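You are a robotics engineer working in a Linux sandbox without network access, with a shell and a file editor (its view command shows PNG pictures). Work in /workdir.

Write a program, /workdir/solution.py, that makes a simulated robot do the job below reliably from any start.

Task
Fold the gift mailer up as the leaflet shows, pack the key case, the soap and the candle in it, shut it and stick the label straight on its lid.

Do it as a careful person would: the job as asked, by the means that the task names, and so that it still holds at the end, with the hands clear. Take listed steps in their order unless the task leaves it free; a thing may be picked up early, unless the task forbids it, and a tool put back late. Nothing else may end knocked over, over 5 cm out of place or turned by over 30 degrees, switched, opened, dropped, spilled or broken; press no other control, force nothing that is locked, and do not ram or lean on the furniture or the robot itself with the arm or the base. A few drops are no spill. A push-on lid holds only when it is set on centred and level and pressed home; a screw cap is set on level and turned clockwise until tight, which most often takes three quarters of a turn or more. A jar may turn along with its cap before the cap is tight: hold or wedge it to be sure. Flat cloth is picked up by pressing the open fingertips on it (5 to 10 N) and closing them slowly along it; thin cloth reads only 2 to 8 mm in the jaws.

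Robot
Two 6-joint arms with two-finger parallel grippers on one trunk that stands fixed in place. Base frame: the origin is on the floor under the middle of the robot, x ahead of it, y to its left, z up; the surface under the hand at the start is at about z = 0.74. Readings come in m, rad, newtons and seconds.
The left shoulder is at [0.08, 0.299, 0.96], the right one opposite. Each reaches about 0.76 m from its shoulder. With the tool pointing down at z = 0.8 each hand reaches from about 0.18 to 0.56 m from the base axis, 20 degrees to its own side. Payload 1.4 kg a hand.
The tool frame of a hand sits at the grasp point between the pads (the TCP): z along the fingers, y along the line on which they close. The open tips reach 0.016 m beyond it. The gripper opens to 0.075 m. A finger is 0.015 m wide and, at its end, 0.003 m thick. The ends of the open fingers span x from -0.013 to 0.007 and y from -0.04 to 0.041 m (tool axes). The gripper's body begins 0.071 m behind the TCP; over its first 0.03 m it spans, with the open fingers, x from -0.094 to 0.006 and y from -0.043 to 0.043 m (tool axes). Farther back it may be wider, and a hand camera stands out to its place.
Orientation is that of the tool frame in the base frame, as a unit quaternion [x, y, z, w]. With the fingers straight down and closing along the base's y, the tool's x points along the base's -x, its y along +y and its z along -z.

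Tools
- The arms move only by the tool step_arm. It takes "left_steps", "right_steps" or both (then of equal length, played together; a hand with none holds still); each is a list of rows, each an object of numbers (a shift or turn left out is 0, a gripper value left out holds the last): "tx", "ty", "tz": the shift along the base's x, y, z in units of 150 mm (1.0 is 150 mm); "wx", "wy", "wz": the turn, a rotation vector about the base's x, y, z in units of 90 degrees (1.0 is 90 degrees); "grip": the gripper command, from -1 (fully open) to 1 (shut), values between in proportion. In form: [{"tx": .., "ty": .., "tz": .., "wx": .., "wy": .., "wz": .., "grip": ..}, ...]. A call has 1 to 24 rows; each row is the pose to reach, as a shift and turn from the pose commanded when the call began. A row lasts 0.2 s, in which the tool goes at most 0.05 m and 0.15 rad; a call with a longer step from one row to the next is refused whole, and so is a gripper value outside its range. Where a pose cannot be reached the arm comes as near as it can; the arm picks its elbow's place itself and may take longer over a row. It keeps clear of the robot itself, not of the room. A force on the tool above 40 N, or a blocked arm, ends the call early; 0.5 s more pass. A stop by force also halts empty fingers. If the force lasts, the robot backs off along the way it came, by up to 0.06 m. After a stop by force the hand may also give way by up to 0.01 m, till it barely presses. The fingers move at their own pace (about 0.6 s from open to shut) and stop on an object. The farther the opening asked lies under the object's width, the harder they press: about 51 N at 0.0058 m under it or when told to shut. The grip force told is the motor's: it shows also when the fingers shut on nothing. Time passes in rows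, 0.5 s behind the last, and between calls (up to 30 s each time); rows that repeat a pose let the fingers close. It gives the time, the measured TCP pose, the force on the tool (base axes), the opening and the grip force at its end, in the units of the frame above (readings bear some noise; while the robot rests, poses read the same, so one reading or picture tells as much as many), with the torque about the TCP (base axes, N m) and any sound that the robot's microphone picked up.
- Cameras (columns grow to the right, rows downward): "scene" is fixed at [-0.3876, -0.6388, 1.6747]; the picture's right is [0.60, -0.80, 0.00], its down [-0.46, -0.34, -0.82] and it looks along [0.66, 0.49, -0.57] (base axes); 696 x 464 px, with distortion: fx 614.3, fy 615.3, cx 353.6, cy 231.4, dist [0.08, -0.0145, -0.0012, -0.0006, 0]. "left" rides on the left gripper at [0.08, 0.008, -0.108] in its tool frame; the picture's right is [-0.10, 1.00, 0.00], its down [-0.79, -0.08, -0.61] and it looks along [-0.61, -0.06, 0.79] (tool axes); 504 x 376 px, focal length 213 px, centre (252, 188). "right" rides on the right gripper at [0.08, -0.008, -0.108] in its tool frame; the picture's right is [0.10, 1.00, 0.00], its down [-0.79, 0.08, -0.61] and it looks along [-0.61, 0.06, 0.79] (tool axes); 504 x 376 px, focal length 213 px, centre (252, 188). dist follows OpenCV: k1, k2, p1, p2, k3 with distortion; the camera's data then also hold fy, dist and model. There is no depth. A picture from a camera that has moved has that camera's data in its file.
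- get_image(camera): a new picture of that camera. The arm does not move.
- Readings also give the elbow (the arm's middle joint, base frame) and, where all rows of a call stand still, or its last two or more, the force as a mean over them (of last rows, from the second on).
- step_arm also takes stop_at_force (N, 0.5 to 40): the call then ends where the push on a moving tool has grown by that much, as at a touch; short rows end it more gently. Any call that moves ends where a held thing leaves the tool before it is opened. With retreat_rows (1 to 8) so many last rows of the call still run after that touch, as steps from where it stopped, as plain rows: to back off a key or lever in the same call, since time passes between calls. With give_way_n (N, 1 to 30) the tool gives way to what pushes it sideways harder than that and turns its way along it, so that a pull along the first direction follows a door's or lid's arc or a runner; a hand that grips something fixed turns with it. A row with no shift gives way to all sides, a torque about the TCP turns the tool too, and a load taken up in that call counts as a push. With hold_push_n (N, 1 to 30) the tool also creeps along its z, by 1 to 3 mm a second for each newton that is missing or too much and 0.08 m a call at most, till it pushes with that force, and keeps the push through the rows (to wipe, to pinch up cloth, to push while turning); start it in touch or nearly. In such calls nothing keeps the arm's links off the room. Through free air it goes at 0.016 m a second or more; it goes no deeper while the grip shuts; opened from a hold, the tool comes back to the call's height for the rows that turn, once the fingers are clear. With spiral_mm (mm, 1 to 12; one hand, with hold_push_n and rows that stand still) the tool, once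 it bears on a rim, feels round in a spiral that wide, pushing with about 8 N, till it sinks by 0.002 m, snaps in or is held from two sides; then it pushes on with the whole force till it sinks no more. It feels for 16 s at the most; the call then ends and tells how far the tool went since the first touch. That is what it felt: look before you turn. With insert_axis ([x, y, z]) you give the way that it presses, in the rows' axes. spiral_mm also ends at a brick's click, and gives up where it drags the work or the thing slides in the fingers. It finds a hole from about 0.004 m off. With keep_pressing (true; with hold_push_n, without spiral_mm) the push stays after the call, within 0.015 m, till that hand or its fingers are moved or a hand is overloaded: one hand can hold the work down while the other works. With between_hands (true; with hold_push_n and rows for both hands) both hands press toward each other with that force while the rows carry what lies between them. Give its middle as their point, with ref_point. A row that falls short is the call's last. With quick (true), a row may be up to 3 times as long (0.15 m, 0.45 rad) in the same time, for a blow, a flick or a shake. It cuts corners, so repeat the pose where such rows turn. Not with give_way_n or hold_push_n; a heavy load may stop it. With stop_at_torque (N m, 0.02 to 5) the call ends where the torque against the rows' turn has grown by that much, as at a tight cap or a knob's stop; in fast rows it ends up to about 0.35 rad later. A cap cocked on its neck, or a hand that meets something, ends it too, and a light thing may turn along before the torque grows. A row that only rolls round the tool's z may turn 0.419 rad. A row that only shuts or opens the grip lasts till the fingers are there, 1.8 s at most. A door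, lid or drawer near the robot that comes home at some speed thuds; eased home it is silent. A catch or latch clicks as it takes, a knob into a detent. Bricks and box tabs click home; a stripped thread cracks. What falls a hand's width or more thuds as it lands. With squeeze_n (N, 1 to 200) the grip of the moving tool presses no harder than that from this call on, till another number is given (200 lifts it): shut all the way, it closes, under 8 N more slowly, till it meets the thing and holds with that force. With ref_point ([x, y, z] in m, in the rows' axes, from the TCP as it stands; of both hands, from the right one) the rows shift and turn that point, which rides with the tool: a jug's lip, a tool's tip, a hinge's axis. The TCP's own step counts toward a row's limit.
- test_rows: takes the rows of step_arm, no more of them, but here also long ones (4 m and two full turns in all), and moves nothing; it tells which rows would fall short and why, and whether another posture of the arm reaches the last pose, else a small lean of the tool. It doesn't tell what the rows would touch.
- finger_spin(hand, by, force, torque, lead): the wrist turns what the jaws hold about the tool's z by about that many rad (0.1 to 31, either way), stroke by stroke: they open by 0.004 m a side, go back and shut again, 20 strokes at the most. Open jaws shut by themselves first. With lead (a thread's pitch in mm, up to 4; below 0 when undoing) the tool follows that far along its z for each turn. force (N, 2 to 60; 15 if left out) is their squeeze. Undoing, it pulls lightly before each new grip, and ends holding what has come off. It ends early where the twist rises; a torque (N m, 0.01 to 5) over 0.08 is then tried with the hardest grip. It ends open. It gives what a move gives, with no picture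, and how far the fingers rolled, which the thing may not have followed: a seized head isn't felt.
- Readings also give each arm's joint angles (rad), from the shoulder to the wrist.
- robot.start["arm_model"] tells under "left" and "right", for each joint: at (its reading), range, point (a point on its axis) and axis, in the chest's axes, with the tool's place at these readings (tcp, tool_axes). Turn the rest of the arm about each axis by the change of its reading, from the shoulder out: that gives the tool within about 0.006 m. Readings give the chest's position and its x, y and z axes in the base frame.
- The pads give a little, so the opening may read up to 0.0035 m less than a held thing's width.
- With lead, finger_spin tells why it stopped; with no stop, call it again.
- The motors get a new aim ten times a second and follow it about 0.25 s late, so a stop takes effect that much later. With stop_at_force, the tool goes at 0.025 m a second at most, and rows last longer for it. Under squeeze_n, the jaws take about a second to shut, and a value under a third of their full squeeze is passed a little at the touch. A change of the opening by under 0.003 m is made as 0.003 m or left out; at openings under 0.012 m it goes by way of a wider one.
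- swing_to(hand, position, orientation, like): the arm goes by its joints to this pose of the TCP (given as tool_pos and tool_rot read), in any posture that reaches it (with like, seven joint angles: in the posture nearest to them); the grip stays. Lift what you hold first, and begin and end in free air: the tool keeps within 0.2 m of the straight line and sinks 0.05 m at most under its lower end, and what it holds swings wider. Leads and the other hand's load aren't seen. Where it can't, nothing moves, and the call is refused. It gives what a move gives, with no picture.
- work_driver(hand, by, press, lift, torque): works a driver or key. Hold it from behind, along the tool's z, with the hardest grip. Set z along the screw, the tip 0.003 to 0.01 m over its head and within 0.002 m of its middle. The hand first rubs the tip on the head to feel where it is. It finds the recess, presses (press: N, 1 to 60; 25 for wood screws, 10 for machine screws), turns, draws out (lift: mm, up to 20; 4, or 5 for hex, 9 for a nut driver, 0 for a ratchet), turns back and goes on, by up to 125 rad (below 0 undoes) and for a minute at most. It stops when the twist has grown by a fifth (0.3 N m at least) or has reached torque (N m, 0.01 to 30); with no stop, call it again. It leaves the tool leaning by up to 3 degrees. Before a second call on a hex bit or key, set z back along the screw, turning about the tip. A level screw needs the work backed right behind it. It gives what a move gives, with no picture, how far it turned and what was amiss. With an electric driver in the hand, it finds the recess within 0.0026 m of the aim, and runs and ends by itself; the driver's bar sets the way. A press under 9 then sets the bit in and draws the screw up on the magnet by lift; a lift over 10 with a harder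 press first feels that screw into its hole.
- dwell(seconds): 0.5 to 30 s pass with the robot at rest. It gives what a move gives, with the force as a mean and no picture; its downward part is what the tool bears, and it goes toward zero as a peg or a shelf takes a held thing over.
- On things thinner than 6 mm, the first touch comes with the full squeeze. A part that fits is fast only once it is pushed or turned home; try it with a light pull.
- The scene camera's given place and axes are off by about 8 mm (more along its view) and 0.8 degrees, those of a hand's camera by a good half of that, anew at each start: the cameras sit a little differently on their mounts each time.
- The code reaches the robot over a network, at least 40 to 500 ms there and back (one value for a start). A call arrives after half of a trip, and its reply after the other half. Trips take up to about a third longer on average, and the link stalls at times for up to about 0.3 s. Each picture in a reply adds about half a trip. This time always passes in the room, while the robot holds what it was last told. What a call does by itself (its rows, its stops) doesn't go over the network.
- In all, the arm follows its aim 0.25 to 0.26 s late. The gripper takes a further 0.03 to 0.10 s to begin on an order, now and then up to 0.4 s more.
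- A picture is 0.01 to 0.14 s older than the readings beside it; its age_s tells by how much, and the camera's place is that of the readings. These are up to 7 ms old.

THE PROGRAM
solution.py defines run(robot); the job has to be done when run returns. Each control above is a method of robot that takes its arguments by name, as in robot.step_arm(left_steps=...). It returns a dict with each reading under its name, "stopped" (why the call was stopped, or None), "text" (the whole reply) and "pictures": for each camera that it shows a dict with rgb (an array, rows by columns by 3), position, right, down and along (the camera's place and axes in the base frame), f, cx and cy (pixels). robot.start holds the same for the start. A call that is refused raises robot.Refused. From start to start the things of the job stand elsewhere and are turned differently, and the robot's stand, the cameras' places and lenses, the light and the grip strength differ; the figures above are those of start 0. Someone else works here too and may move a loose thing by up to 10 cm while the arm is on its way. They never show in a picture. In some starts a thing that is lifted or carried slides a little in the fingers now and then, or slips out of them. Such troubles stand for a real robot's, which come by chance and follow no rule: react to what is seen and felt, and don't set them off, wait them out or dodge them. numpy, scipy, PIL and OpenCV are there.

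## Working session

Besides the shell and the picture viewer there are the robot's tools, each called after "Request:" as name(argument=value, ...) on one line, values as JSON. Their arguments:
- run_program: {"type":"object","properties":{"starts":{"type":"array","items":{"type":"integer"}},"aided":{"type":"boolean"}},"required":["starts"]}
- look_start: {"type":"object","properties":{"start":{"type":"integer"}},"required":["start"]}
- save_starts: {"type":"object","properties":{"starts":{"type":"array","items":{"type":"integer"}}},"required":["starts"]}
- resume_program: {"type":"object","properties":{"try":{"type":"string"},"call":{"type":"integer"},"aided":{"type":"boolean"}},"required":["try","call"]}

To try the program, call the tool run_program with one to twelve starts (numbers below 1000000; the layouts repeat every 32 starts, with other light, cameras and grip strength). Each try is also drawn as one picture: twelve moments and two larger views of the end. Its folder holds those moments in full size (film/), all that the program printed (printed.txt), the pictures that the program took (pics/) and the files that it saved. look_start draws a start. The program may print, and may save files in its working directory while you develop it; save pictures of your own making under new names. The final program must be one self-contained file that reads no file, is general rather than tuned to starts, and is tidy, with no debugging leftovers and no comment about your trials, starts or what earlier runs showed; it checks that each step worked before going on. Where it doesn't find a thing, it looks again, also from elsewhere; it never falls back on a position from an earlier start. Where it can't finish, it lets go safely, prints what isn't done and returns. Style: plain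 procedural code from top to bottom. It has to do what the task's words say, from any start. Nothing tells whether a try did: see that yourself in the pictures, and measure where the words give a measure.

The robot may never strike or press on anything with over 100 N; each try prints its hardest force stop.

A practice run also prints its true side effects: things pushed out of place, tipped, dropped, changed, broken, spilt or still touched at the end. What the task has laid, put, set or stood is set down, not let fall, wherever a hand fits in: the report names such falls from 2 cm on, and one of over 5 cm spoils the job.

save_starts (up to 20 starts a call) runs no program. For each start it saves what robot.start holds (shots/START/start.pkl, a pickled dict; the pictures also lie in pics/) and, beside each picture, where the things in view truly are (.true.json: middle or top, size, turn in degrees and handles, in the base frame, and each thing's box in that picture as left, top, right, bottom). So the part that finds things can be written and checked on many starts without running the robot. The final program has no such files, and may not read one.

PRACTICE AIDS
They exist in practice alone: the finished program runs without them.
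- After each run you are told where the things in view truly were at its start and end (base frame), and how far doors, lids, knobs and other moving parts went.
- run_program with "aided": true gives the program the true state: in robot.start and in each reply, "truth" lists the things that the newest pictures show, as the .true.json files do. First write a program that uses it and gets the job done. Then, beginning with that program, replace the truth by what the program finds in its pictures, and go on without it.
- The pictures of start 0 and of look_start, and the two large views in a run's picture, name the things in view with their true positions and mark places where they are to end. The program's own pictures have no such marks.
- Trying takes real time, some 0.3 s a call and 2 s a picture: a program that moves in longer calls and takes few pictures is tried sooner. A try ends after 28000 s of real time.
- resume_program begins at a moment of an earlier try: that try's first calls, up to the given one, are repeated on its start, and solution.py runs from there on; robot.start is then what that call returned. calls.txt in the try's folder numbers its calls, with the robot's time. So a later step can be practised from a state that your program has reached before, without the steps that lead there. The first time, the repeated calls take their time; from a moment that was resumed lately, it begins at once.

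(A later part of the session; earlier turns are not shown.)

```bash
cd /workdir; cat src/d.py
```

```text
# ---------------------------------------------------------------- finding the blank

def pointing(at, toward, lean, spin):
    """A hand with its tips at a place in the room, pointing down but for a lean toward an azimuth."""
    sn, cs = sincos(toward)
    R = rot([sn, -cs, 0], lean) @ rot(EZ, spin) @ frame(-EZ, -EX)
    return pose(np.array(at) - R @ TIP, R)


def parked(s):
    return pointing([0.22, -0.45 * s, 0.98], 0, 0, -20 * s)


def expect_flat(spread=0.3):
    for name in CREASES:
        expect_bend(name, 0, spread)


def fit_blank(pic):
    start, share = match_blank([pic], box()[:2, 3], 0.06, yaw_of(box()) + np.arange(-10, 11, 2))
    return share > 0.1 and fit_box(pic, start) > 0


def find_blank(*sources):
    """Look at the flat blank, wherever it may have got to.  True if it lies where it was believed to."""
    before, pics = box(), [picture(source) for source in sources]
    expect_box(match_blank(pics, before[:2, 3], 0.15, yaw_of(before) + np.arange(-120, 121, 3))[0], 5, 2)
    expect_flat()
    if not any([fit_box(pic) for pic in pics]):
        raise Trouble("the blank is not to be seen")
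    return (np.array(distance(before, box())) < (0.012, 0.06)).all()


def leaflet_foot(pics):
    """How far ahead the wood of the table gives way to the white of the leaflet."""
    xs, votes = np.arange(0.84, 0.55, -0.004), 0
    for pic in pics:
        r, g, b = np.log(cv2.GaussianBlur(pic["rgb"].astype(np.float32), (0, 0), 1) + 4).transpose(2, 0, 1)
        wood = (r - b > 0.25) & (r - g > 0.05) & (r - g < 0.4)
        warmth, light = (r - b) / np.median((r - b)[wood]), (r > np.median(r[wood]) - 0.5) & (r - b > -0.2)
        votes += np.nansum(top_view(pic, light * np.where(warmth < 0.6, 1.0, -1.0), xs, np.arange(-0.15, 0.08, 0.005), TABLE), 1)
    return xs[np.cumsum(votes).argmax()]


def survey():
    """Find the blank and the leaflet, and learn the errors of both arms by looking at the blank from several sides."""
    pics = {s: [prepare(s, state["now"]["pictures"][word], state["now"])] for s, word in NAME.items()}
    move({s: [parked(s)] for s in NAME})
    views = [picture("scene")]
    for s in NAME:
        for x, y, z, toward, lean, spin in ((0.4, 0.06, 0.89, 30, 15, 30), (0.38, 0.05, 0.82, 90, 35, -20), (0.4, 0.03, 0.83, 40, 25, 100)):
            go(s, pointing((x, 0.02 - s * y, z), s * toward, lean, s * spin))
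            pics[s].append(picture(s))
        go(s, parked(s))
        if not fit_mount(s, pics[s]):
            print(f"The {NAME[s]} camera's mount could not be checked.")
        views += pics[s][1:]
    expect_box(match_blank(views, (0.42, 0.03), 0.25, np.arange(0, 360, 4))[0], 20, 2.5)
    expect_flat()
    fits = [fit_blank(pic) for pic in views]
    if not any(fits[1:4]) or not any(fits[4:]):
        raise Trouble("the blank is not to be seen")
    state["leaflet"] = leaflet_foot(views[1:])
    print(sum(fits), "leaflet %.3f" % state["leaflet"], end=" "); align(); tell("survey")  #D


# ---------------------------------------------------------------- turning the blank on the table

# Here places on the table and on the blank are complex numbers, and a blank's pose is its middle and its heading.
# One fingertip pins the blank at a pivot, while another pushes it round by a place on its rim, which has an inward normal.
PIVOTS = np.array([-85j, 0, 80j, 160j, 240j] + [x * s + y * 1j for s in NAME for x, y in (
    (65, 0), (130, 0), (200, 0), (105, -80), (105, 85), (105, 175))]) / 1000
PUSHED, INWARD = np.array([((x * s + y * 1j) / 1000, nx * s + ny * 1j) for s in NAME for x, y, nx, ny in (
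    (198, -47, 0, 1), (198, 47, 0, -1), (155, -52, 0, 1), (155, 52, 0, -1), (132, -85, -1, 0), (132, 85, -1, 0), (60, -120, 0, 1),
    (129, 157, -0.79, 0.61), (137, 180, -1, 0), (115, 201, -0.33, -0.94), (72, 245, -1, 0), (35, 283, 0, -1))]).T
CORNERS = RIM[RIM[:, 5] > 0][::6, :2] @ (1, 1j)
TABLE_DEPTH = 0.5
COLUMN = 0.09


def spot(T):
    return T[0, 3] + 1j * T[1, 3]


def heading(T):
    return np.exp(1j * np.radians(yaw_of(T)))


def feeder_edge():
    """How far to the left the label feeder reaches."""
    return apply(state["label"], [(-0.06, -0.033, 0), (-0.06, 0.097, 0), (0.06, -0.033, 0)])[:, 1].max()


def feeder_gap(places):
    """How far places are from the label feeder."""
    F = state["label"] @ offset(0, 26, 0)
    local = (places - spot(F)) / heading(F)
    return np.hypot(np.maximum(0, abs(local.real) - 0.06), np.maximum(0, abs(local.imag) - 0.071))


def free_room(middle, facing):
    """How far a blank in these poses stays from the feeder, the leaflet, the gifts and the robot, and its middle from the table's edge."""
    rim = middle[..., None] + facing[..., None] * CORNERS
    gaps = np.min([feeder_gap(rim), state["leaflet"] - rim.real, GIFT_SIDE - rim.imag, abs(rim) - COLUMN], (0, -1))
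    return np.minimum(gaps, (middle + 0.06j * facing).real - (state["leaflet"] - TABLE_DEPTH) - 0.07)


def finger_lean(s, tips, stance, way, z=0):
    """The direction from a shoulder to its fingertips, and the lean (degrees) with which they reach there and trail along a way.

    The stance is the turn of the hand's camera away from the side of its shoulder.
    """
    out = tips - (0.06 - 0.3j * s)
    reach, out = abs(out) + max(0, z - 50) / 2500 - 0.035 * abs(stance.imag), out / abs(out)
    return out, out * (np.interp(reach, (0.45, 0.59), (0, 29)) + 14j * stance.imag - 10 * np.maximum(0, (way / out).real)) - 6 * way


def footprint(s, tips, stance, way):
    """Places under a hand's camera, body, wrist and arm, and the room that it has to work on the table there."""
    out, lean = (v[..., None] for v in finger_lean(s, tips, stance, way))
    places = (tips[..., None] + out * (-0.08 * stance, 0.075 * stance, 0.045 * stance, -0.08, -0.19, -0.3)
              - lean * np.radians((0.124, 0.058, 0.18, 0.2, 0.1, 0)))
    return places, np.min([0.58 - abs(tips - (0.06 - 0.3j * s)), tips.real - (state["leaflet"] - TABLE_DEPTH + 0.02), 0.12 - tips.imag * s,
                           places[..., :3].real.min(-1) - 0.205, feeder_gap(places[..., :2]).min(-1) - 0.055], 0)


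def strokes(middle, facing, spare):
    """Each push that is possible with so much room to spare, as hand, stance, pivot, place on the rim, normal, angle,
    and the pose that it gives."""
    found, least = [], min(0.018 + spare, free_room(np.array(middle), np.array(facing)) - 0.001)
    for sense in (1, -1):
        angles = sense * np.radians(np.arange(0, 101, 5))
        turn, pivots = np.exp(1j * angles), (middle + facing * PIVOTS)[:, None]
        middles = pivots + turn * (middle - pivots)
        lever = PUSHED - PIVOTS[:, None]
        free = free_room(middles, facing * turn) > least
        p, c = np.nonzero(((1j * sense * lever / INWARD).real > 0.55 * abs(lever)) & (abs(lever) > 0.14)
                          & ~np.isin(PUSHED, state["slipped"][-3:]) & free[:, :3].all(1)[:, None])
        tips = pivots[p] + turn * facing * (lever[p, c] - 0.01 * INWARD[c])[:, None]
        ways = turn * facing * INWARD[c][:, None]
        for s in NAME:
            (pin, pin_room), out = footprint(-s, pivots[p], 1, 0), finger_lean(s, tips, 1, 0)[0]
            for stance in (1, 1j, -1j):
                pusher, room = footprint(s, tips, stance, ways)
                room = np.minimum(np.minimum(room, pin_room), abs(pusher[..., None] - pin[..., None, :]).min((-1, -2)) - 0.148)
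                # The sloping side of a fingertip would ride up on the card, and far out it cannot trail in a push away from the shoulder.
                grips = ((ways / out / stance).real < 0.3) & ((ways / out).real < np.interp(abs(tips - spot(pose(foot(s)))), (0.37, 0.45), (1.1, 0.4)))
                i, k = np.nonzero(np.logical_and.accumulate(free[p] & grips & (room > spare), 1)[:, 2:])
                found.append([s + 0 * i, stance + 0 * i, PIVOTS[p[i]], PUSHED[c[i]], INWARD[c[i]], angles[k + 2],
                              middles[p[i], k + 2], facing * turn[k + 2]])
    return np.hstack(found).T


def off_goal(middle, facing, margin):
    """How far a blank is from the poses in which its left flap can be taken, in about the number of pushes that it needs."""
    return sum(np.maximum(0, miss + margin) for miss in (
        (abs(np.degrees(np.angle(1j * facing))) - 15) / 70, (abs(middle.real - 0.365) - 0.06) / 0.15, (abs(middle.imag) - 0.125) / 0.15))


def next_stroke(spare=0.01):
    """The first push of a short series that brings the blank to its goal, if need be with less room to spare."""
    queue, seen = [(0, 0, 0, spot(box()), heading(box()), None)], set()
    while queue and len(seen) < 5000:
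        _, _, count, middle, facing, first = heapq.heappop(queue)
        options = strokes(middle, facing, spare if count else spare - 0.01)
        middles, facings = options[:, 6:].T
        left = off_goal(middles, facings, 0.1)
        if (left == 0).any():
            return first if count else options[np.argmin(100 * left + off_goal(middles, facings, 0.2) + 0.02 * abs(options[:, 5]))]
        for i in np.argsort(left):
            cell = round(middles[i].real / 0.02), round(middles[i].imag / 0.04), round(np.angle(facings[i]) / 0.17)
            if cell not in seen:
                seen.add(cell)
                heapq.heappush(queue, (count + 1.6 * left[i], len(seen), count + 1, middles[i], facings[i], first if count else options[i]))
    if spare < 0:
        raise Trouble("there is no room to turn the blank")
    return next_stroke(spare - 0.008)


def fingertip(s, place, z, stance=1, way=0):
    out, lean = finger_lean(s, place, stance, way, z)
    return pointing((place.real, place.imag, TABLE + z / 1000), np.angle(lean, True), abs(lean), np.angle(out * stance, True))


def push_round(s, stance, pivot, pushed, inward, angle):
    """Make one push.  False if the blank did not follow it."""
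    def pin(z):
        return fingertip(-s, spot(box()) + heading(box()) * pivot, z)

    def pusher(z, share=0, gap=0):
        turn = np.exp(1j * share * (angle + 0.03 * np.sign(angle)))
        place = spot(box()) + heading(box()) * (pivot + turn * (pushed - gap * inward - pivot))
        return fingertip(s, place, z, stance, heading(box()) * turn * inward)
    travel(s, pusher(110, 0, 0.012), pusher(60, 0, 0.012), jaws=0)
    travel(-s, pin(110), pin(60), jaws=0)
    if not find_blank("scene", s, -s):
        overlook()
        return True
    move({-s: [pin(12), pin(-3)], s: [pusher(12, 0, 0.012), pusher(0, 0, 0.012)]}, step=12)
    go(s, *[pusher(0, share) for share in np.linspace(0, 1, 2 + int(abs(angle) / 0.15))], step=4, hold_push_n=1)
    print("lag%.0f" % (1000 * np.linalg.norm(tip(where(s)) - tip(pusher(0, 1)))), end=" ")  #D
    expected = about(1000 * tip(pin(0)), EZ, np.degrees(angle)) @ box()
    expect_box(expected, 10, 5)
    lift_apart()
    overlook()
    print("miss %.0f %.0f" % (1000 * distance(expected, box())[0], np.sign(angle) * wrap(yaw_of(box()) - yaw_of(expected))))  #D
    return abs(wrap(yaw_of(box()) - yaw_of(expected))) < 0.6 * abs(np.degrees(angle))


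def lift_apart():
    """Lift both hands from where they have got to, and away from each other."""
    above = {s: offset(0, -20 * s, 70) @ where(s) for s in NAME}
    move({s: [offset(0, -2 * s, 10) @ where(s), above[s]] for s in NAME}, step=15)
    for s in NAME:
        resync(s, above[s])


def overlook():
    move({s: [raised(aimed(s), max(0, 120 - 1000 * (tip(aimed(s))[2] - TABLE))), fingertip(s, 0.43 - 0.27j * s, 190)] for s in NAME})
    find_blank("scene", LEFT, RIGHT)
    print("is %.2f %.2f %.0f" % (*box()[:2, 3], yaw_of(box())), end=" ")  #D


def turn_blank():
    """Bring the blank to lie in front of the robot, with its lid away from it."""
    overlook()
    for _ in range(20):
        if off_goal(spot(box()), heading(box()), 0) == 0:
            return
        s, stance, pivot, pushed, inward, angle, *_ = next_stroke()
        print("LR"[int(s.real > 0)], round(np.angle(stance, True)), "%.0f,%.0f" % (1000 * pushed.real, 1000 * pushed.imag), round(np.degrees(angle.real)), end=": ")  #D
        try:
            if push_round(int(s.real), stance, pivot, pushed, inward, angle.real):
                continue
        except Trouble as trouble:
            print(f"A push was given up: {trouble}.")
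            lift_apart()
            overlook()
        state["slipped"].append(pushed)
    raise Trouble("the blank could not be turned")


# ---------------------------------------------------------------- folding

def away(s):
    return on_table(min(box()[0, 3], 0.39), box()[1, 3], -90) @ hand(s, (230, -20, 200), -90, 10, -10)


def holding(s, name):
    """The hand's pose in the flat coordinates of the panel that it holds."""
    return inv(panel(name)) @ where(s)


def expect_held(s, name, grip, mm, deg, lying=False, **angles):
    for crease, (angle, spread) in angles.items():
        expect_bend(crease.replace("_", " "), angle, spread)
    expect_box(where(s) @ inv(grip) @ inv(panel_poses(bends())[name]), mm, deg, lying)
    in_jaws(s, name)


def card_in(s):
    return 1.2 < opening(s) < 4.5


def take_flap(s):
    """Pin the blank, flick the end of a side flap up with a fingertip, get under it and grip it.  True if that worked."""
    def pin(z):
        return box() @ hand(-s, (0, 18, z), -60, 20, -15)

    def edge(x, z, tilt=22, lean=0):
        return box() @ hand(s, (x, 22, z), -90, lean, -tilt, (1, -12, 16))
    move({-s: [(pin(40), 0)], s: [(edge(240, 60), 24)]})
    if not find_blank("scene", -s, s):
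        return False
    go(-s, pin(-1), step=10)
    look(s)
    go(s, edge(237, 12), edge(237, 0), step=10)
    go(s, edge(221, 0), step=1, hold_push_n=1)
    go(s, edge(221, 7), edge(239, 7), edge(237, 0), step=3)
    go(s, edge(222, 0), step=1, hold_push_n=1)
    go(s, edge(221, 20), edge(216, 32, 45, 10), edge(203, 38, 56, 20), step=4)
    resync(s, edge(203, 38, 56, 20))
    go(s, (box() @ hand(s, (200.5, 22, 38.8), -90, 20, -56), 0))
    set_jaws(s, 0)
    print("flap", opening(s), end=" ")  #D
    go(-s, pin(30), pin(130))
    return card_in(s)


WALL_GRIP = hand(RIGHT, (50, -99.5, 1.4), 0, 42, 90)


def hand_over():
    """Tip the blank up by its left flap, and take its front wall with the right hand.  True if that worked."""
    flap_grip, flat = hand(LEFT, (208, 22, 1.4), -90, 20, -90), on_table(min(0.37, state["leaflet"] - 0.31), 0.04, -75)
    B = flat @ about((55, 283, 0), -EX, 45) @ about((55, 0, 0), EY, 10)
    travel(RIGHT, parked(RIGHT))
    go(LEFT, between(box(), flat, 0.6) @ inv(box()) @ aimed(LEFT), B @ flap_grip, step=20)
    if not card_in(LEFT):
        return False
    expect_flat(2)
    expect_held(LEFT, "left inner", flap_grip, 8, 4, left_outer=(0, 5), left_top=(0, 4), left_inner=(0, 4))
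    travel(RIGHT, *[backed(B @ WALL_GRIP @ offset(0, 15, 0), mm) for mm in (90, 55)], jaws=75)
    for _ in range(3):
        look("scene", RIGHT)
        tell("lifted")  #D
        G = panel("front") @ WALL_GRIP
        go(RIGHT, backed(G, 45), G)
        settle(RIGHT, G)
        set_jaws(RIGHT, 0)
        print("wall", opening(RIGHT), end=" ")  #D
        if card_in(RIGHT):
            A = aimed(LEFT)
            set_jaws(LEFT, 30)
            go(LEFT, backed(A, 50))
            expect_flat(2)
            expect_held(RIGHT, "front", WALL_GRIP, 4, 3, left_outer=(0, 5), left_top=(0, 4), left_inner=(0, 4))
            look("scene", LEFT)
            tell("handed")  #D
            return card_in(RIGHT)
        set_jaws(RIGHT, 75)
        go(RIGHT, backed(G, 55))
        expect_box(box(), 12, 5, False)
    raise Trouble("the front wall could not be gripped")


def take_blank():
    for _ in range(6):
        turn_blank()
        if take_flap(LEFT) and hand_over():
            return
        for s in NAME:
            set_jaws(s, 24)
            go(s, backed(aimed(s), 30))
        expect_box(box(), 20, 10)
    raise Trouble("the blank could not be picked up")


def crease_back_wall():
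    """With the front wall in one hand and a wing of the lid in the other, shut the blank like a book."""
    grip, wing_grip = holding(RIGHT, "front"), hand(LEFT, (85, 182, 1.3), -90, -22, -90)
    B = raised(on_table(min(0.44, state["leaflet"] - 0.235), 0.02, -51), 220) @ about((0, 0, 0), EY, 21) @ about((0, 0, 0), -EX, 31)
    travel(LEFT, parked(LEFT), jaws=60)
    go(RIGHT, B @ grip)
    expect_held(RIGHT, "front", grip, 3, 1.5, front=(0, 3), back=(0, 2), lid=(0, 2))
    travel(LEFT, backed(B @ wing_grip, 100), backed(B @ wing_grip, 70))
    look("scene")
    tell("book")  #D
    for _ in range(3):
        G = panel("left wing") @ wing_grip
        go(LEFT, backed(G, 65), G)
        settle(LEFT, G)
        set_jaws(LEFT, 0)
        print("wing", opening(LEFT), end=" ")  #D
        if card_in(LEFT):
            break
        set_jaws(LEFT, 75)
        go(LEFT, backed(G, 70))
        expect_held(RIGHT, "front", grip, 8, 4)
        look("scene", LEFT)
    else:
        raise Trouble("the lid's wing could not be gripped")
    grip, G = holding(RIGHT, "front"), holding(LEFT, "back")

    def shut(deg, beyond=0, lid=0):
        return where(RIGHT) @ inv(grip) @ bend("back", deg) @ bend("lid", lid) @ offset(0, 0, beyond) @ G
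    go(LEFT, *[shut(deg, 10) for deg in range(22, 160, 22)], step=12)
    for _ in range(3):
        go(LEFT, pose(tip(shut(163, 10)) - tip(where(LEFT))) @ aimed(LEFT))
    ang("front", "back", "lid")  #D
    wait(14)
    go(LEFT, shut(145, 0, -15), shut(125, 0, -35), shut(110, 0, -48), step=12)
    go(LEFT, shut(100, 0, -20), step=12)
    set_jaws(LEFT, 50)
    move({LEFT: [backed(aimed(LEFT), 35)], RIGHT: [pose(0.04 * aimed(LEFT)[:3, 2]) @ aimed(RIGHT)]})
    expect_held(RIGHT, "front", grip, 3, 2, front=(0, 5), back=(86, 6), lid=(-14, 6), left_wing=(0, 3),
                left_back_ear=(-30, 12), right_back_ear=(-30, 12))
    look("scene", RIGHT)
    tell("creased")  #D
    travel(LEFT, parked(LEFT))


def lay_down(B):
    """Set the blank down by its front wall, which bends that wall upright."""
    grip = state["grip"] = holding(RIGHT, "front")

    def at(pitch, front, z=0):
        return raised(B, z) @ about((0, 51.5, 0), -EX, pitch) @ bend("front", front) @ grip
    go(RIGHT, at(50, 0, 60))
    go(RIGHT, at(50, 0, 5), at(35, 25), at(20, 55), at(0, 90, 9), step=12, turn=5)
    feel_down(RIGHT, 18)
    expect_held(RIGHT, "front", grip, 6, 3, True, front=(87, 3), back=(bends()["back"], 4))
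    travel(LEFT, away(LEFT))
    look("scene", LEFT)
    tell("laid")  #D
```

```bash
cd /workdir; cat src/e.py src/i.py src/dev.py src/p.py
```

```text
def shifted(T, x, y, z):
    """A pose moved by so many mm along the mailer's axes."""
    return pose(box()[:3, :3] @ (x, y, z) / 1000) @ T


def front_grip(s):
    return hand(s, (50, -51.5, 49), 0, 42, 0)


def expect_standing(s, mm=4, deg=2):
    """The mailer lies on the table, with its front wall in this hand."""
    expect_held(s, "front", state["grip"], mm, deg, True)


def inspect(s):
    """Look at the mailer from its side.  Gives the hand's picture."""
    travel(s, away(s))
    look("scene")
    pic = picture(s)
    fit_box(pic)
    return pic


def nudge_back_wall(s):
    """Push the standing lid forward from behind, so that the back wall comes to rest as upright as its crease lets it."""
    def at(x, y, z):
        return box() @ hand(s, (x, y - bends()["lid"], z), -160, -33, -20)
    go(s, at(175, 45, 110), at(175, 128, 118), at(108, 128, 118), at(108, 75, 125))
    go(s, at(108, 44, 125), at(108, 68, 125), step=8)
    go(s, at(175, 65, 150))


def fold_ear(s, e, loose):
    """Push the front (e = -1) or back (e = 1) ear round until it lies on its wall, from where it springs back to a right angle."""
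    B = box()

    def push(deg, r=None, up=0):
        (sn, cs), r = sincos(deg), r or 35 + (e > 0) * np.interp(deg, (-10, 40, 80, 110), (0, 6, 5, 0))
        x, y, edge = 85 + r * cs + 3 * sn, e * (51.5 - r * sn + 3 * cs), (4, 0, 15)
        if e < 0:
            return B @ hand(s, (x, y, 37 + up), -160, *(np.interp(deg, (80, 150), v) for v in ((-36, -41), (-26, 7))), edge)
        # The back wall gives way: start low on its ear, and follow the wall as it leans back.
        at = x, y, np.interp(deg, (20, 80), (15, 35)) + up
        first, last = hand(s, at, -90, -4, -50, edge), hand(s, at, -160, -22, np.interp(deg, (100, 170), (-48, -53)), edge)
        wall = about((0, 51.5, 0), -EX, np.interp(deg, (60, 170), (2, 22 if loose else 7)))
        return B @ wall @ between(first, last, np.clip((deg - 20) / 80, 0, 1))
    travel(s, push(5, 85, 45 if e < 0 else 25), jaws=0)
    go(s, push(-20, 72, 5), push(-32 - 8 * e, 52), *[push(deg) for deg in range(-20 - 10 * (e + 1), 181, 20)], step=10)
    ang(NAME[s] + (" back ear" if e > 0 else " front ear"))  #D
    wait(2)
    go(s, *[push(deg, 35) for deg in (150, 120, 100)], shifted(push(100, 35), 70 * s, 0, 15), step=15)


def ear_stands(pic, name):
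    """Whether the brown cut edge on top of an ear shows between teal faces, at about a right angle to its wall."""
    rim = RIM[(RIM_PANEL == list(PANELS).index(name)) & (abs(RIM[:, :2]) > (0.095, 0.103)).all(1)]
    ridges = []
    for deg in range(84, 126, 2):
        T = panel(PANELS[name][0]) @ bend(name, deg)
        uv, normals = across(pic, camera(pic), apply(T, np.c_[rim[:, :2], np.full(len(rim), CARD / 2)]), rim[:, 2:4] @ T[:3, :2].T)
        before, edge, beyond = (sample(pic["teal"], uv + k * normals, 0) for k in (-2.5, 0, 2.5))
        ridges.append(np.mean(np.minimum(before, beyond) - edge))
    print("%.0f@%d" % (100 * max(ridges), 84 + 2 * np.argmax(ridges)), end=" ")  #D
    return max(ridges) > 0.025


def fold_ears(s, loose):
    """Fold both ears of a side in.  The back wall is loose until the first side is finished."""
    ears = {-1: NAME[s] + " front ear", 1: NAME[s] + " back ear"}
    unfolded = list(ears)
    for _ in range(4):
        for e in unfolded:
            fold_ear(s, e, loose)
            expect_bend(ears[e], 96, 3)
        if loose:
            nudge_back_wall(s)
            expect_bend("back", 88, 6)
        expect_standing(-s)
        pic = inspect(s)
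        unfolded = [e for e in ears if not ear_stands(pic, ears[e])]
        tell("ears")  #D
        if not unfolded and bends()["back"] > 82:
            return
    raise Trouble(f"the {NAME[s]} ears do not stand in" if unfolded else "the back wall does not stand upright")


def press_top(s, middle):
    """Press the inner edge of a double wall's top down, which seats its tab fully and wedges the ears."""
    T = box() @ hand(s, (middle - 2, -5, 77), -90, 35)
    travel(s, raised(T, 22))
    go(s, (raised(T, 18), 0), T)
    settle(s, T)
    feel_down(s, 18, 12)
    go(s, raised(T, 25))


def wall_stands(pic, s):
    """Whether the table shows right beside a side wall, where that would hang if it had sprung open."""
    points = apply(box(), [(s * x, y, 0.045) for x in (0.118, 0.123, 0.128) for y in (-0.03, -0.015, 0, 0.015, 0.03)])
    return np.mean(sample(pic["teal"], project(pic, camera(pic), points), 0) > 0.12) < 0.4


def roll_side(s, loose):
    """Raise a side flap, roll it over the ears between the open fingers, pinch it and press its tab home."""
    B, word = box(), NAME[s]

    def jaws(x, z, tilt, lean, gap, y=-2):
        return B @ hand(s, (x, y, z), -90, lean, -tilt, (1, -gap / 2, 16)), gap

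    def sw(): ang(word + " outer", word + " top", word + " inner")  #D
    def lifted(z, front):
        return B @ offset(0, 0.45 * z, z) @ bend("front", front) @ state["grip"]
    rest = 50 if loose else 86
    move({s: [jaws(275, 170, 30, 15, 0), jaws(265, 85, 45, 15, 0, 35)], -s: [lifted(25, (rest + 80) / 2), lifted(110, rest)]})
    go(s, jaws(203, 82, 48, 15, 0, 35), step=20)
    move({s: [jaws(200, 45, 50, 22, 0, 5), jaws(184, 72, 50, 30, 0)], -s: [lifted(25, (rest + 80) / 2), lifted(4, 89)]}, step=10, turn=3)
    settle(-s, raised(lifted(0, 89), 4))
    feel_down(-s, 9)
    go(s, jaws(150, 92, 50, 30, 0), jaws(160, 55, 50, 32, 55), step=12)
    go(s, jaws(140, 42, 50, 35, 60), jaws(115, 44, 50, 35, 60), jaws(91, 50, 50, 35, 60), step=8)
    sw()  #D
    go(s, jaws(91, 48, 35, 40, 60), jaws(91, 48, 5, 40, 60), step=10, turn=4)
    state["heard"] = ""
    go(s, jaws(90, 42, 0, 42, 45, 5), jaws(90, 32, 0, 44, 40, 15), jaws(90, 28, 0, 45, 32, 22), step=5)
    sw()  #D
    go(s, *[jaws(90, 27, 0, 45, gap, 22) for gap in (28, 24, 20, 16, 13)], step=2)
    sw()  #D
    for squeeze in (6, 10, 16):
        go(s, jaws(85, 27, 0, 45, 0, 22), squeeze_n=squeeze)
        middle = abs(1000 * apply(inv(B), tip(where(s)))[0])
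        for z in range(22, 6, -3):
            go(s, jaws(85, z, 0, 45, 0, 22), step=2)
            if "click" in state["heard"] or force(s)[2] > 18:
                break
        sw(); ang("front", "back")  #D
        if "click" in state["heard"]:
            break
    set_jaws(s, 28, squeeze_n=200)
    go(s, jaws(99, 30, 0, 45, 28, 22), jaws(99, 90, 0, 45, 28, 0))
    press_top(s, middle)


def fold_side(s, loose):
    fold_ears(s, loose)
    for _ in range(3):
        roll_side(s, loose)
        for part, deg, spread in (("outer", 89.7, 0.4), ("top", 90, 1), ("inner", 90, 1), ("front ear", 90, 1), ("back ear", 90, 1)):
            expect_bend(f"{NAME[s]} {part}", deg, spread)
        expect_standing(-s)
        stands = wall_stands(inspect(s), s)
        if stands and "click" not in state["heard"]:
            print("No click yet")  #D
            press_top(s, 85)
            stands = wall_stands(inspect(s), s)
        if stands:
            tell("rolled")  #D
            return
        tell("OPEN")  #D
        for part, deg, spread in (("outer", 45, 15), ("top", 40, 15), ("inner", 60, 15)):
            expect_bend(f"{NAME[s]} {part}", deg, spread)
        expect_standing(-s)
        inspect(s)
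    raise Trouble(f"the {NAME[s]} wall springs open")


def take_front(s):
    for _ in range(3):
        G = panel("front") @ inv(bend("front", 90)) @ front_grip(s)
        travel(s, raised(backed(G, 60), 110), backed(G, 60), jaws=26)
        go(s, backed(G, 35), G)
        settle(s, G)
        set_jaws(s, 0)
        if card_in(s):
            in_jaws(s, "front")
            state["grip"] = holding(s, "front")
            return
        let_go(s)
        travel(s, away(s))
        find_box("scene", s)
    raise Trouble("the front wall could not be gripped")


def let_go(s):
    set_jaws(s, 22)
    go(s, backed(aimed(s), 45), raised(backed(aimed(s), 60), 130))


def change_hands(s, B):
    """Take the front wall over with this hand, and move the mailer to B."""
    take_front(s)
    let_go(-s)
    travel(-s, parked(-s))
    slide(s, B)


def slide(s, B):
    H = B @ inv(box()) @ aimed(s)
    go(s, raised(aimed(s), 3), raised(H, 3), H, step=15, turn=4)
    expect_standing(s)
    inspect(-s)
    tell("slid")  #D


def fold_box():
    take_blank()
    crease_back_wall()
    y = max(-0.02, feeder_edge() + 0.255)
    lay_down(on_table(0.387, y, -92 + 70 * y))
    mark("laid")  #D
    fold_side(LEFT, True)
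    mark("rolled")  #D
    change_hands(LEFT, on_table(0.38, max(0.04, feeder_edge() + 0.325), -86))
    fold_side(RIGHT, False)
    mark("rolled2")  #D


# ---------------------------------------------------------------- the job

def make_room():
    survey()
    find_label()
    travel(RIGHT, parked(RIGHT))
    park_gifts(*GIFTS)


def clear_hands():
    """Set down what the hands still hold, let go and draw them back."""
    for s in NAME:
        try:
            holds = {k: state["jaws"][k] == 0 and opening(k) > 1 for k in NAME}
            if holds[s] and not holds[-s]:
                feel_down(s, 1000 * (tip(where(s))[2] - TABLE) - 10)
            if holds[s]:
                set_jaws(s, opening(s) + 16, squeeze_n=200)
            if tip(where(s))[2] < TABLE + 0.14:
                go(s, backed(aimed(s), 45), raised(backed(aimed(s), 45), 100))
            travel(s, parked(s))
        except Trouble as trouble:
            print(f"The {NAME[s]} hand could not be drawn back: {trouble}.")


def run(robot):
    begin(robot)
    steps = [("finding the things", make_room), ("folding the mailer", fold_box), ("packing the gifts", pack_gifts),
             ("shutting the lid", shut_box), ("sticking the label on", stick_label)]
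    try:
        while steps:
            steps[0][1]()
            steps.pop(0)
        print("The mailer is folded, packed, shut and labelled.")
    except Trouble as trouble:
        print(f"Stopped because {trouble}.  Not done: {', '.join(name for name, _ in steps)}.")
        import traceback; print([(k.name, k.lineno) for k in traceback.extract_tb(trouble.__traceback__)][1:5], calls())  #D
    clear_hands()

# ---- development only
import pickle, copy, base64, zlib, warnings, time as _time; warnings.simplefilter("ignore")
LOG = []; DEV = {"tf": {}, "D": np.eye(4), "n0": 0}
np.set_printoptions(precision=1, suppress=True, linewidth=200)
TN = {"base": "", "front": " front wall", "back": " back wall", "lid": " lid", "tuck": " tuck flap"}
TC = {"base": (0, 0), "front": (0, -86), "back": (0, 86), "lid": (0, 170.3), "tuck": (0, 251)}
for _n, _s in (("left", -1), ("right", 1)):
    for _a, _b, _c in (("back ear", "back ear", (107.6, 84.6)), ("front ear", "front ear", (107.6, -84.6)), ("inner", "inner wall", (197.85, 0)), ("wing", "lid wing", (102.2, 170)), ("outer", "outer wall", (122.9, 0)), ("top", "wall top", (160.9, 0))):
        TN[_n + " " + _a] = f" {_n} {_b}"; TC[_n + " " + _a] = (_c[0] * _s, _c[1])
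import builtins as _b
def print(*a, **k):
    with open("dbg.txt", "a") as f: _b.print(*a, **k, file=f)
    if a and (DEV.get("loud") or re.match(r"[A-Z][a-z]* [a-z]|\[\(|SHORT|FAILED|OPEN", str(a[0]))): _b.print(*a, **k)
def snap(): return copy.deepcopy(({k: v for k, v in state.items() if k not in ("robot", "now")}, belief, DEV))
class Spy:
    def __init__(self, robot): self.r = robot; self.start = robot.start; self.Refused = robot.Refused
    def __getattr__(self, name):
        def call(**k):
            r = getattr(self.r, name)(**k); LOG.append([name, dict(r), k.get("camera"), None])
            if r.get("stopped"): print("STOP", calls(), r["stopped"][:30], end=" ")
            if "out of reach" in r["text"]: print("SHORT", calls(), r["text"].split("out of reach")[1][35:110].split("\n")[0])
            if "heard" in r["text"]: print("HEARD", str(r.get("heard"))[:12], end=" ")
            if r.get("truth"): DEV["truth"] = r["truth"]; true_state()
            return r
        return call
def calls(): return DEV["n0"] + len(LOG)
_fit_box = fit_box
def fit_box(pic, start=None):
    before = snap(); share = _fit_box(pic, start)
    if LOG: LOG[-1][3] = (pic.get("fit"), share, before, pic.get("q"))
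    if not share: print("NOFIT", calls(), end=" ")
    return share
MARKS = {}
def mark(name):
    wait(0.5); MARKS[name] = (calls(), snap()); print("MARK", name, calls())
def save(): pickle.dump((LOG, MARKS, DEV["n0"]), open("log.pkl", "wb"))
def restore(robot):
    n, (st, b, d) = pickle.loads(zlib.decompress(base64.b64decode(SAVED)))
    state.update(st, robot=Spy(robot), now=robot.start); belief.update(b); DEV.update(d, n0=n)
def true_state():
    t = {k["name"]: k for k in DEV.get("truth", [])}; F = DEV["tf"]; seen = []
    for n in TN:
        k = t.get("gift mailer" + TN[n])
        if k and "now" in k: F[n] = k["now"]
        if k and (n == "base" or PANELS[n][0] in seen): seen.append(n)
    DEV["fresh"] = [n for n in TN if "gift mailer" + TN[n] in t]
    if len(seen) < 3: return None, F
    P = panel_poses(F)
    A = np.array([apply(P[n], [TC[n][0] / 1000, TC[n][1] / 1000, 0.0013]) for n in seen]); B = np.array([t["gift mailer" + TN[n]]["centre"] for n in seen])
    R = Rotation.align_vectors(B - B.mean(0), A - A.mean(0))[0].as_matrix()
    return DEV["D"] @ pose(B.mean(0) - R @ A.mean(0), R), F
def ab(n): return "".join(w[0] for w in n.split()) if " " in n else n[:2]
def tell(tag="", est=True):
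    B, F = true_state(); b = bends()
    d = "?" if B is None else "%.0f %.0f %.0f|%.0f %.0f %.0f" % (*(untwist(inv(box()) @ B) * np.repeat([1000, 57.3], 3)),)
    print(tag, "[%s]" % d, " ".join("%s=%.0f%s" % (ab(n), v, "/%.0f" % b[n] if est and abs(b[n] - v) > 3 else "") for n, v in F.items() if n in DEV["fresh"] and (abs(v) > 2.5 or abs(b[n]) > 4)))
def ang(*names):
    true_state(); print("<" + " ".join("%.0f" % DEV["tf"].get(n, 0) + "?" * (n not in DEV["fresh"]) for n in names) + ">", end=" ")
def brief(s, point=(1, 0, 16)):
    p = apply(inv(box()) @ where(s), np.array(point) * [1, s, 1] / 1000) * 1000
    print("(%.0f %.0f %.0f|%.0f %.0f %.0f)" % (*p, *(box()[:3, :3] @ force(s))), end=" ")
def align():
    DEV["D"] = np.eye(4); B = true_state()[0]
    if B is not None: DEV["D"] = on_table(box()[0, 3], box()[1, 3], yaw_of(box())) @ inv(on_table(B[0, 3], B[1, 3], yaw_of(B)))
def gt(name):
    k = {k["name"]: k for k in DEV.get("truth", [])}.get(name)
    if k is None: print("{?}", end=" "); return
    c = apply(DEV["D"], k["centre"]); B = true_state()[0]; t = c - tip(where(LEFT))
    print("{tip %.0f %.0f %.0f z%.0f tilt %s" % (*(1000 * t), 1000 * (c[2] - TABLE), k.get("tilt")), "" if B is None or np.linalg.norm(c - B[:3, 3]) > .1 else "box %.0f %.0f %.0f" % (*(1000 * apply(inv(B), c)[:2]), wrap(k["yaw"] - yaw_of(B), 180)), end="} ")
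def guarded(f):
    def run(robot):
        try: f(robot)
        except Exception as e:
            import traceback; print("FAILED", repr(e)[:150], [(k.name, k.lineno) for k in traceback.extract_tb(e.__traceback__)][1:5])
        finally: save()
    run.inner = f
    return run
def lt(tag, E):
    k = {k["name"]: k for k in DEV.get("truth", [])}.get("label")
    print(tag, k and (np.round(1000 * apply(inv(E) @ DEV["D"], k["centre"])), round(wrap(k["yaw"] + yaw_of(DEV["D"]) - yaw_of(E))), k["tilt"], k["foot_top_z"]), np.round(1000 * apply(inv(E), tip(where(RIGHT)))), np.round(force(RIGHT)))
_run = run
@guarded
def run(robot):
    _run(Spy(robot))
```

```bash
cd /workdir; cat src/f.py src/g.py
```

```text
# ---------------------------------------------------------------- shutting

def standing_lid():
    """The mailer's frame, tipped with the lid so that the lid stands upright in it."""
    return panel("lid") @ inv(panel_poses({"back": 90})["lid"])


def wing_jaws(s, L, x, y, gap, z=126):
    """The hand beside the lid, with the tip of its front finger at x, y."""
    return L @ hand(s, (x, y, z), 180, -55, 0, (1, -gap / 2 - 1, 16)), gap


def fold_wing(s):
    """Push a wing forward and round with the front finger, then pinch it flat on the lid."""
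    for _ in range(3):
        L = standing_lid()

        def push(deg):
            # The lid gives way: start low and far out on the wing.
            (sn, cs), r = sincos(deg), np.interp(deg, (0, 45, 80, 115), (49, 55, 51, 42))
            return wing_jaws(s, L, 77.5 + r * cs + 4 * sn, 51.5 - r * sn + 4 * cs, 58, np.interp(deg, (70, 130), (114, 126)))
        travel(s, wing_jaws(s, L, 180, 78, 58, 170)[0], jaws=58)
        go(s, wing_jaws(s, L, 160, 78, 58, 138), wing_jaws(s, L, 126, 78, 58, 114), wing_jaws(s, L, 126, 64, 58, 114))
        go(s, *map(push, (0, 20, 40, 60, 80, 105, 130)), step=8)
        go(s, wing_jaws(s, L, 48, 43, 10), step=4)
        go(s, wing_jaws(s, L, 48, 48, 0), squeeze_n=25)
        ang(NAME[s] + " wing", "lid", "back"); print(opening(s), end=" ")  #D
        if 3.8 < opening(s) < 9:
            return
        leave_wing(s)
        expect_bend(NAME[s] + " wing", 30, 15)
        expect_bend("lid", bends()["lid"] + 4, 6)
        expect_box(box(), 5, 3)
        inspect(s)
    raise Trouble(f"the {NAME[s]} wing could not be folded")


def leave_wing(s):
    L = standing_lid()
    go(s, wing_jaws(s, L, 48, 20, 45), wing_jaws(s, L, 90, 5, 60), wing_jaws(s, L, 150, 20, 60, 145), step=12, squeeze_n=200)
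    expect_bend(NAME[s] + " wing", 100, 5)


def lid_point(lid, tuck, name, flat_y):
    """A place (mm) on the outside of the lid or its flap, half way along them, when they are bent so."""
    return 1000 * apply(panel_poses({"back": bends()["back"], "lid": lid, "tuck": tuck})[name], (0, flat_y / 1000, -0.001))


def shut_lid(s):
    """Bend the flap over with the front finger, take lid and flap between the fingertips and steer the flap in."""
    B, held, lid0 = box(), where(-s), bends()["lid"]

    def vee(lid, tuck=120, wide=0):
        front, pitch = lid_point(lid, tuck, "tuck", 267), max(0, 0.6 * (lid - 30))
        gap = wide + 44 / sincos(lid - pitch)[1]
        return B @ about(front, EX, pitch) @ hand(s, front + (5, 0, 2), 0, 30, 0, (1, gap / 2, 16)), gap

    def press(lid):
        return B @ hand(s, lid_point(lid, 0, "lid", 175) + (5, 0, 2), 0, 30, 0, (1, -38, 16)), 75
    set_jaws(-s, 0, squeeze_n=200)
    go(s, shifted(aimed(s), 30 * s, 0, 50))
    travel(s, shifted(vee(lid0, 0, 20)[0], 150 * s, 28, 5), jaws=64)
    go(s, shifted(vee(lid0, 0, 20)[0], 0, 28, 0), vee(lid0, 0, 20))
    for tuck, yields in ((15, 3), (30, 5), (45, 6), (60, 6), (75, 5), (90, 4), (105, 2), (120, 0)):
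        steer({s: vee(lid0 + yields, tuck, 20), -s: (held, 0)})
    steer({s: vee(lid0), -s: (held, 0)})
    ang("back", "lid", "tuck")  #D
    leave_wing(-s)
    stop = B @ hand(-s, (35, 53, 25), -90, -8, -50, (6, 0, 16))
    travel(-s, shifted(stop, -110 * s, 25, 70), jaws=0)
    go(-s, shifted(stop, -50 * s, 25, 15), shifted(stop, 0, 20, 0), stop)
    for lid in (10, 20, 30, 40, 48, 55, 60, 64):
        steer({s: vee(lid, min(120, 174 - lid))})
        if lid in (40, 55, 64): ang("lid", "tuck", "left wing", "right wing")  #D
        if np.linalg.norm(force(s)) > 25:
            raise Trouble("the lid jams")
    for lid in (62, 72, 82, 92, 97):
        go(s, press(lid), step=5, turn=4)
        if lid in (62, 97): ang("lid", "tuck")  #D
        if np.linalg.norm(force(s)) > 22:
            break
    wait(5)
    go(s, raised(aimed(s), 70))
    go(-s, shifted(stop, 0, 20, 0), shifted(stop, -50 * s, 25, 15), shifted(stop, -90 * s, 25, 110))


def shut_box():
    find_box("scene", RIGHT)
    take_front(LEFT)
    y = max(0.02, feeder_edge() + 0.25)
    slide(LEFT, on_table(0.34, y, -90 + 130 * y))
    fold_wing(RIGHT)
    let_go(LEFT)
    expect_box(box(), 6, 4)
    expect_bend("lid", bends()["lid"], 4)
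    expect_bend("right wing", 172, 1)
    in_jaws(RIGHT, "lid")
    inspect(LEFT)
    tell("pinched")  #D
    fold_wing(LEFT)
    wait(8)
    leave_wing(LEFT)
    mark("wings")  #D
    shut_lid(LEFT)
    for name, deg, spread in (("front", 89.5, 0.5), ("back", 90.5, 0.7), ("lid", 90.5, 0.7), ("tuck", 90, 1), ("left wing", 103, 1), ("right wing", 103, 1)):
        expect_bend(name, deg, spread)
    move({s: [(away(s), 75)] for s in NAME})
    if find_box(LEFT, RIGHT) < 0.65:
        raise Trouble("the lid is not shut")
    if not all(wall_stands(picture(s), s) for s in NAME):
        raise Trouble("a side wall has sprung open")
    tell("shut"); mark("shut")  #D


# ---------------------------------------------------------------- the gifts

GIFT_HEIGHT = 17
GIFT_SIDE = 0.39
# Each gift's half length and half width (mm), the colour of its sides, and the patches on its top.
# A colour is the logarithm of red over green, of green over blue and half that of green, less those of the table.
GIFTS = {"key case": (42.5, 24, (0.75, -0.3, -0.6), [(42.5, 24, (0.65, -0.22, -0.42))]),
         "soap": (37.5, 23, (-0.08, 0, -0.1), [(37.5, 23, (-0.09, -0.1, 0.17)), (18, 23, (-0.33, 0.22, -0.07))]),
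         "candle": (27, 27, (0.18, 0.6, -0.3), [(27, 27, (0.1, 0.35, -0.1)), (24, 24, (-0.07, -0.09, 0.2))])}


def colour_map(pic, xs, ys, z):
    """A map of the colours at height z against the table round them, in which the mailer and the robot are left out."""
    r, g, b = np.log(cv2.GaussianBlur(pic["rgb"].astype(np.float32), (0, 0), 0.6) + 4).transpose(2, 0, 1)
    colours = np.dstack([r - g, g - b, g / 2])
    wood = np.median(colours[(r - b > 0.25) & (r - g > 0.05) & (r - g < 0.4)], 0)
    f = np.dstack([top_view(pic, c, xs, ys, z) for c in (colours - wood).transpose(2, 0, 1)]).astype(np.float32)
    plain = (abs(f[..., :2]) < 0.07).all(2).astype(np.float32)
    light = cv2.blur(np.nan_to_num(f[..., 2]) * plain, (41, 41)) / (cv2.blur(plain, (41, 41)) + 0.02)
    f[..., 2] = np.clip(f[..., 2] - light, -0.6, 0.25)
    keep = (f[..., 0] + f[..., 1] > -0.35) & (top_view(pic, pic["teal"], xs, ys, z) < 0.22)
    return np.where(keep[..., None], np.clip(f, -0.6, 0.8), 0)


def gift_template(name, yaw, side):
    """The looks and the shape of a gift in a map of 2 mm cells, where its foot shows shifted by side (mm)."""
    length, width, side_colour, patches = GIFTS[name]
    xy = np.dstack(np.mgrid[-70:71:2, -70:71:2])

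    def cover(a, b, shift=0):
        u, v = np.abs((xy - shift) @ rot(EZ, yaw)[:2, :2]).transpose(2, 0, 1)
        return np.clip(0.5 + (a - np.hypot(u, v) if length == width else np.minimum(a - u, b - v)) / 2.5, 0, 1)
    shape = np.max([cover(length, width, t * side) for t in (0, 0.33, 0.67, 1)], 0)
    image = shape[..., None] * side_colour
    for a, b, colour in patches:
        image += cover(a, b)[..., None] * (colour - image)
    return image.astype(np.float32), shape.astype(np.float32)


def see_gift(pic, name, centre, span, floor=0):
    """The pose of a gift that lies within span of centre, floor mm above the table, or None."""
    z, eye, yaws = TABLE + (floor + GIFT_HEIGHT) / 1000, camera(pic)[:3, 3], np.arange(0, 180, 12)
    for span in (span, 0.012):
        steps = 0.002 * np.arange(-35 - int(span / 0.002), 36 + int(span / 0.002))
        f, scores = colour_map(pic, centre[0] + steps, centre[1] + steps, z), []
        for yaw in yaws[:1] if name == "candle" else yaws:
            image, shape = gift_template(name, yaw, (eye[:2] - centre) * GIFT_HEIGHT / (eye[2] - z))
            counts = shape if floor else cv2.dilate(shape, np.ones((7, 7)))
            gain = 2 * cv2.matchTemplate(f, image, cv2.TM_CCORR) - cv2.matchTemplate((f * f).sum(2), counts, cv2.TM_CCORR)
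            scores.append(gain / (image * image).sum())
        k, i, j = np.unravel_index(np.argmax(scores), np.shape(scores))
        centre, yaw, yaws = centre + steps[[i + 35, j + 35]], yaws[k], yaws[k] + np.arange(-10, 11, 2)
    pic["score"] = np.max(scores)  #D
    return raised(on_table(*centre, yaw), floor) if np.max(scores) > 0.45 else None


def find_gifts(*names):
    """Look for gifts on the left half of the table, from more and more places."""
    missing = set(names)
    for view in (None, (0.42, 0.33, 5), (0.53, 0.33, 25), (0.31, 0.33, 0), (0.39, 0.5, 10), (0.5, 0.47, 25), (0.35, 0.12, 0), (0.5, 0.12, 20)):
        if not missing:
            return
        if view:
            travel(LEFT, pointing((*view[:2], 0.97), 0, view[2], 0), jaws=75)
        pic = picture(LEFT)
        for name in sorted(missing):
            G = see_gift(pic, name, np.array([0.46, 0.33]), 0.3)
            if G is not None and (abs((inv(box()) @ G)[:2, 3]) > (0.09, 0.055)).any():
                state["gifts"][name] = G
                missing.remove(name)
    if missing:
        raise Trouble(f"the {min(missing)} is not to be seen")


def gift_grip(name):
    """The best grip across a gift that the left arm can reach, in the room and in the gift's frame, and its lean."""
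    G, options = state["gifts"][name], []
    others = [T[:3, 3] for other, T in state["gifts"].items() if other != name and T is not None]
    for turn in range(0, 360, 15 if name == "candle" else 180):
        for lean, skew, shift in ((15, 0, 0), (25, 0, 0), (35, 0, 0), (42, 0, 0), (0, 0, 0), (-15, 0, 0), (0, 20, 0), (0, -20, 0),
                                  *[(far, skew, 5 + abs(skew) / 2.5) for far in (42, 48) for skew in (0, 12, -12, 25, -25)]):
            at = (0 if name == "candle" else shift, 0, 6)
            T = G @ about((0, 0, 0), EZ, turn) @ hand(RIGHT, at, skew, lean)
            if min(slack(LEFT, T), slack(LEFT, raised(T, 70))) > 0.12:
                fingers = apply(T, [(0, -0.04, 0.016), (0, 0.04, 0.016)])
                room = min([0.07] + [np.linalg.norm(p - finger) for p in others for finger in fingers])
                cost = max(lean, 45 - lean * 2) + abs(skew) + 5 * abs(inverse(LEFT, T)[5]) - 1000 * room
                options.append((cost, T, hand(RIGHT, at, 0, lean), lean))
    if not options:
        raise Trouble(f"the {name} is out of reach")
    return min(options, key=lambda option: option[0])[1:]


def holds_gift(name):
    return -6 < opening(LEFT) - 2 * GIFTS[name][1] < 6


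def pick_gift(name, height):
    """Lift a gift so many mm off the table.  Gives the hand's pose in the gift's frame."""
    for _ in range(6):
        if state["gifts"].get(name) is None:
            find_gifts(name)
        above = raised(gift_grip(name)[0], 70)
        travel(LEFT, raised(above, 30) if slack(LEFT, raised(above, 30)) > 0.1 else above, above, jaws=75)
        state["gifts"][name] = see_gift(picture(LEFT), name, state["gifts"][name][:2, 3], 0.12)
        if state["gifts"][name] is None:
            continue
        T, grip, _ = gift_grip(name)
        far, wide = distance(raised(T, 70), above)
        if far > 0.025 or wide > 0.6:
            continue
        go(LEFT, raised(T, 40), raised(T, 4), step=20)
        settle(LEFT, T)
        set_jaws(LEFT, 0, squeeze_n=30)
        print(name[:3], "%.0f" % opening(LEFT), end=" ")  #D
        if holds_gift(name):
            go(LEFT, raised(T, 20), raised(T, height), step=15)
            if holds_gift(name):
                return grip
        set_jaws(LEFT, 75)
        go(LEFT, raised(T, 70))
    raise Trouble(f"the {name} could not be picked up")


def set_gift_down(name, T):
    """Lower the gift until it bears on something, and let go.  False if it was lost on the way."""
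    held = holds_gift(name)
    if held:
        go(LEFT, raised(T, 5), step=12)
        settle(LEFT, raised(T, 4))
        feel_down(LEFT, 12)
        held = holds_gift(name)
        set_jaws(LEFT, opening(LEFT) + 5, squeeze_n=200)
        go(LEFT, raised(T, 22), raised(T, 26), (raised(T, 50), 30), raised(T, 100), step=12)
    return held


def park_gift(name):
    """Set a gift down in a free place farther to the left, where it lies along the arm."""
    grip, start = pick_gift(name, 32), spot(state["gifts"][name])
    others = [spot(G) for other, G in state["gifts"].items() if other != name and G is not None]
    places = [on_table(x, y, np.angle(0.06 - x + 1j * (0.3 - y), True)) for x in (0.35, 0.4, 0.45, 0.5) for y in (0.455, 0.51, 0.565)]
    G = max((G for G in places if min(slack(LEFT, G @ grip), slack(LEFT, raised(G @ grip, 100))) > 0.1),
            key=lambda G: min([0.115] + [abs(spot(G) - other) for other in others]) - 0.02 * abs(spot(G) - start))
    go(LEFT, raised(G @ grip, 32), step=20)
    state["gifts"][name] = G if set_gift_down(name, G @ grip) else None


def park_gifts(*names):
    """Move these gifts if they lie in the mailer's way, or so that the grip on them would not fit into it."""
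    for _ in range(12):
        find_gifts(*[name for name in names if state["gifts"].get(name) is None])
        awkward = [name for name in names if state["gifts"][name][1, 3] < GIFT_SIDE + 0.04 or not 15 <= gift_grip(name)[2] <= 42]
        if not awkward:
            return
        park_gift(max(awkward, key=lambda name: state["gifts"][name][1, 3]))
    raise Trouble("the gifts could not be moved out of the way")


def pack(name, floor):
    """Lay a gift in the middle of the mailer, on what lies there already up to the height floor (mm)."""
    for _ in range(4):
        park_gifts(name)
        grip = pick_gift(name, 70)

        def at(x, y, z):
            return box() @ offset(x, y, z) @ about((0, 0, 0), EZ, 180) @ pose([-tip(grip)[0], 0, 0]) @ grip
        find_box("scene", RIGHT)
        travel(LEFT, at(-190, 170, 190), at(-150, 0, 190))
        go(LEFT, at(-70, -10, 140), at(0, -5, 110))
        settle(LEFT, at(0, 0, 90))
        laid = set_gift_down(name, at(0, 0, floor))
        go(LEFT, (at(-20, -10, 130), 60))
        fell_in = not laid and see_gift(picture(LEFT), name, box()[:2, 3], 0.05, floor) is not None
        print("packed", laid, end=" "); gt(name)  #D
        go(LEFT, at(-70, -10, 150), at(-150, 0, 190), at(-190, 170, 190))
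        state["gifts"][name] = None
        if laid or fell_in:
            return
    raise Trouble(f"the {name} is not in the mailer")


def pack_gifts():
    """The mailer is turned along the left arm for this, so that its open lid is clear of the wrist."""
    slide(LEFT, on_table(0.42, 0, -42))
    let_go(LEFT)
    travel(LEFT, parked(LEFT))
    for level, name in enumerate(GIFTS):
        pack(name, 3 + level * GIFT_HEIGHT)
    mark("packed")  #D
```

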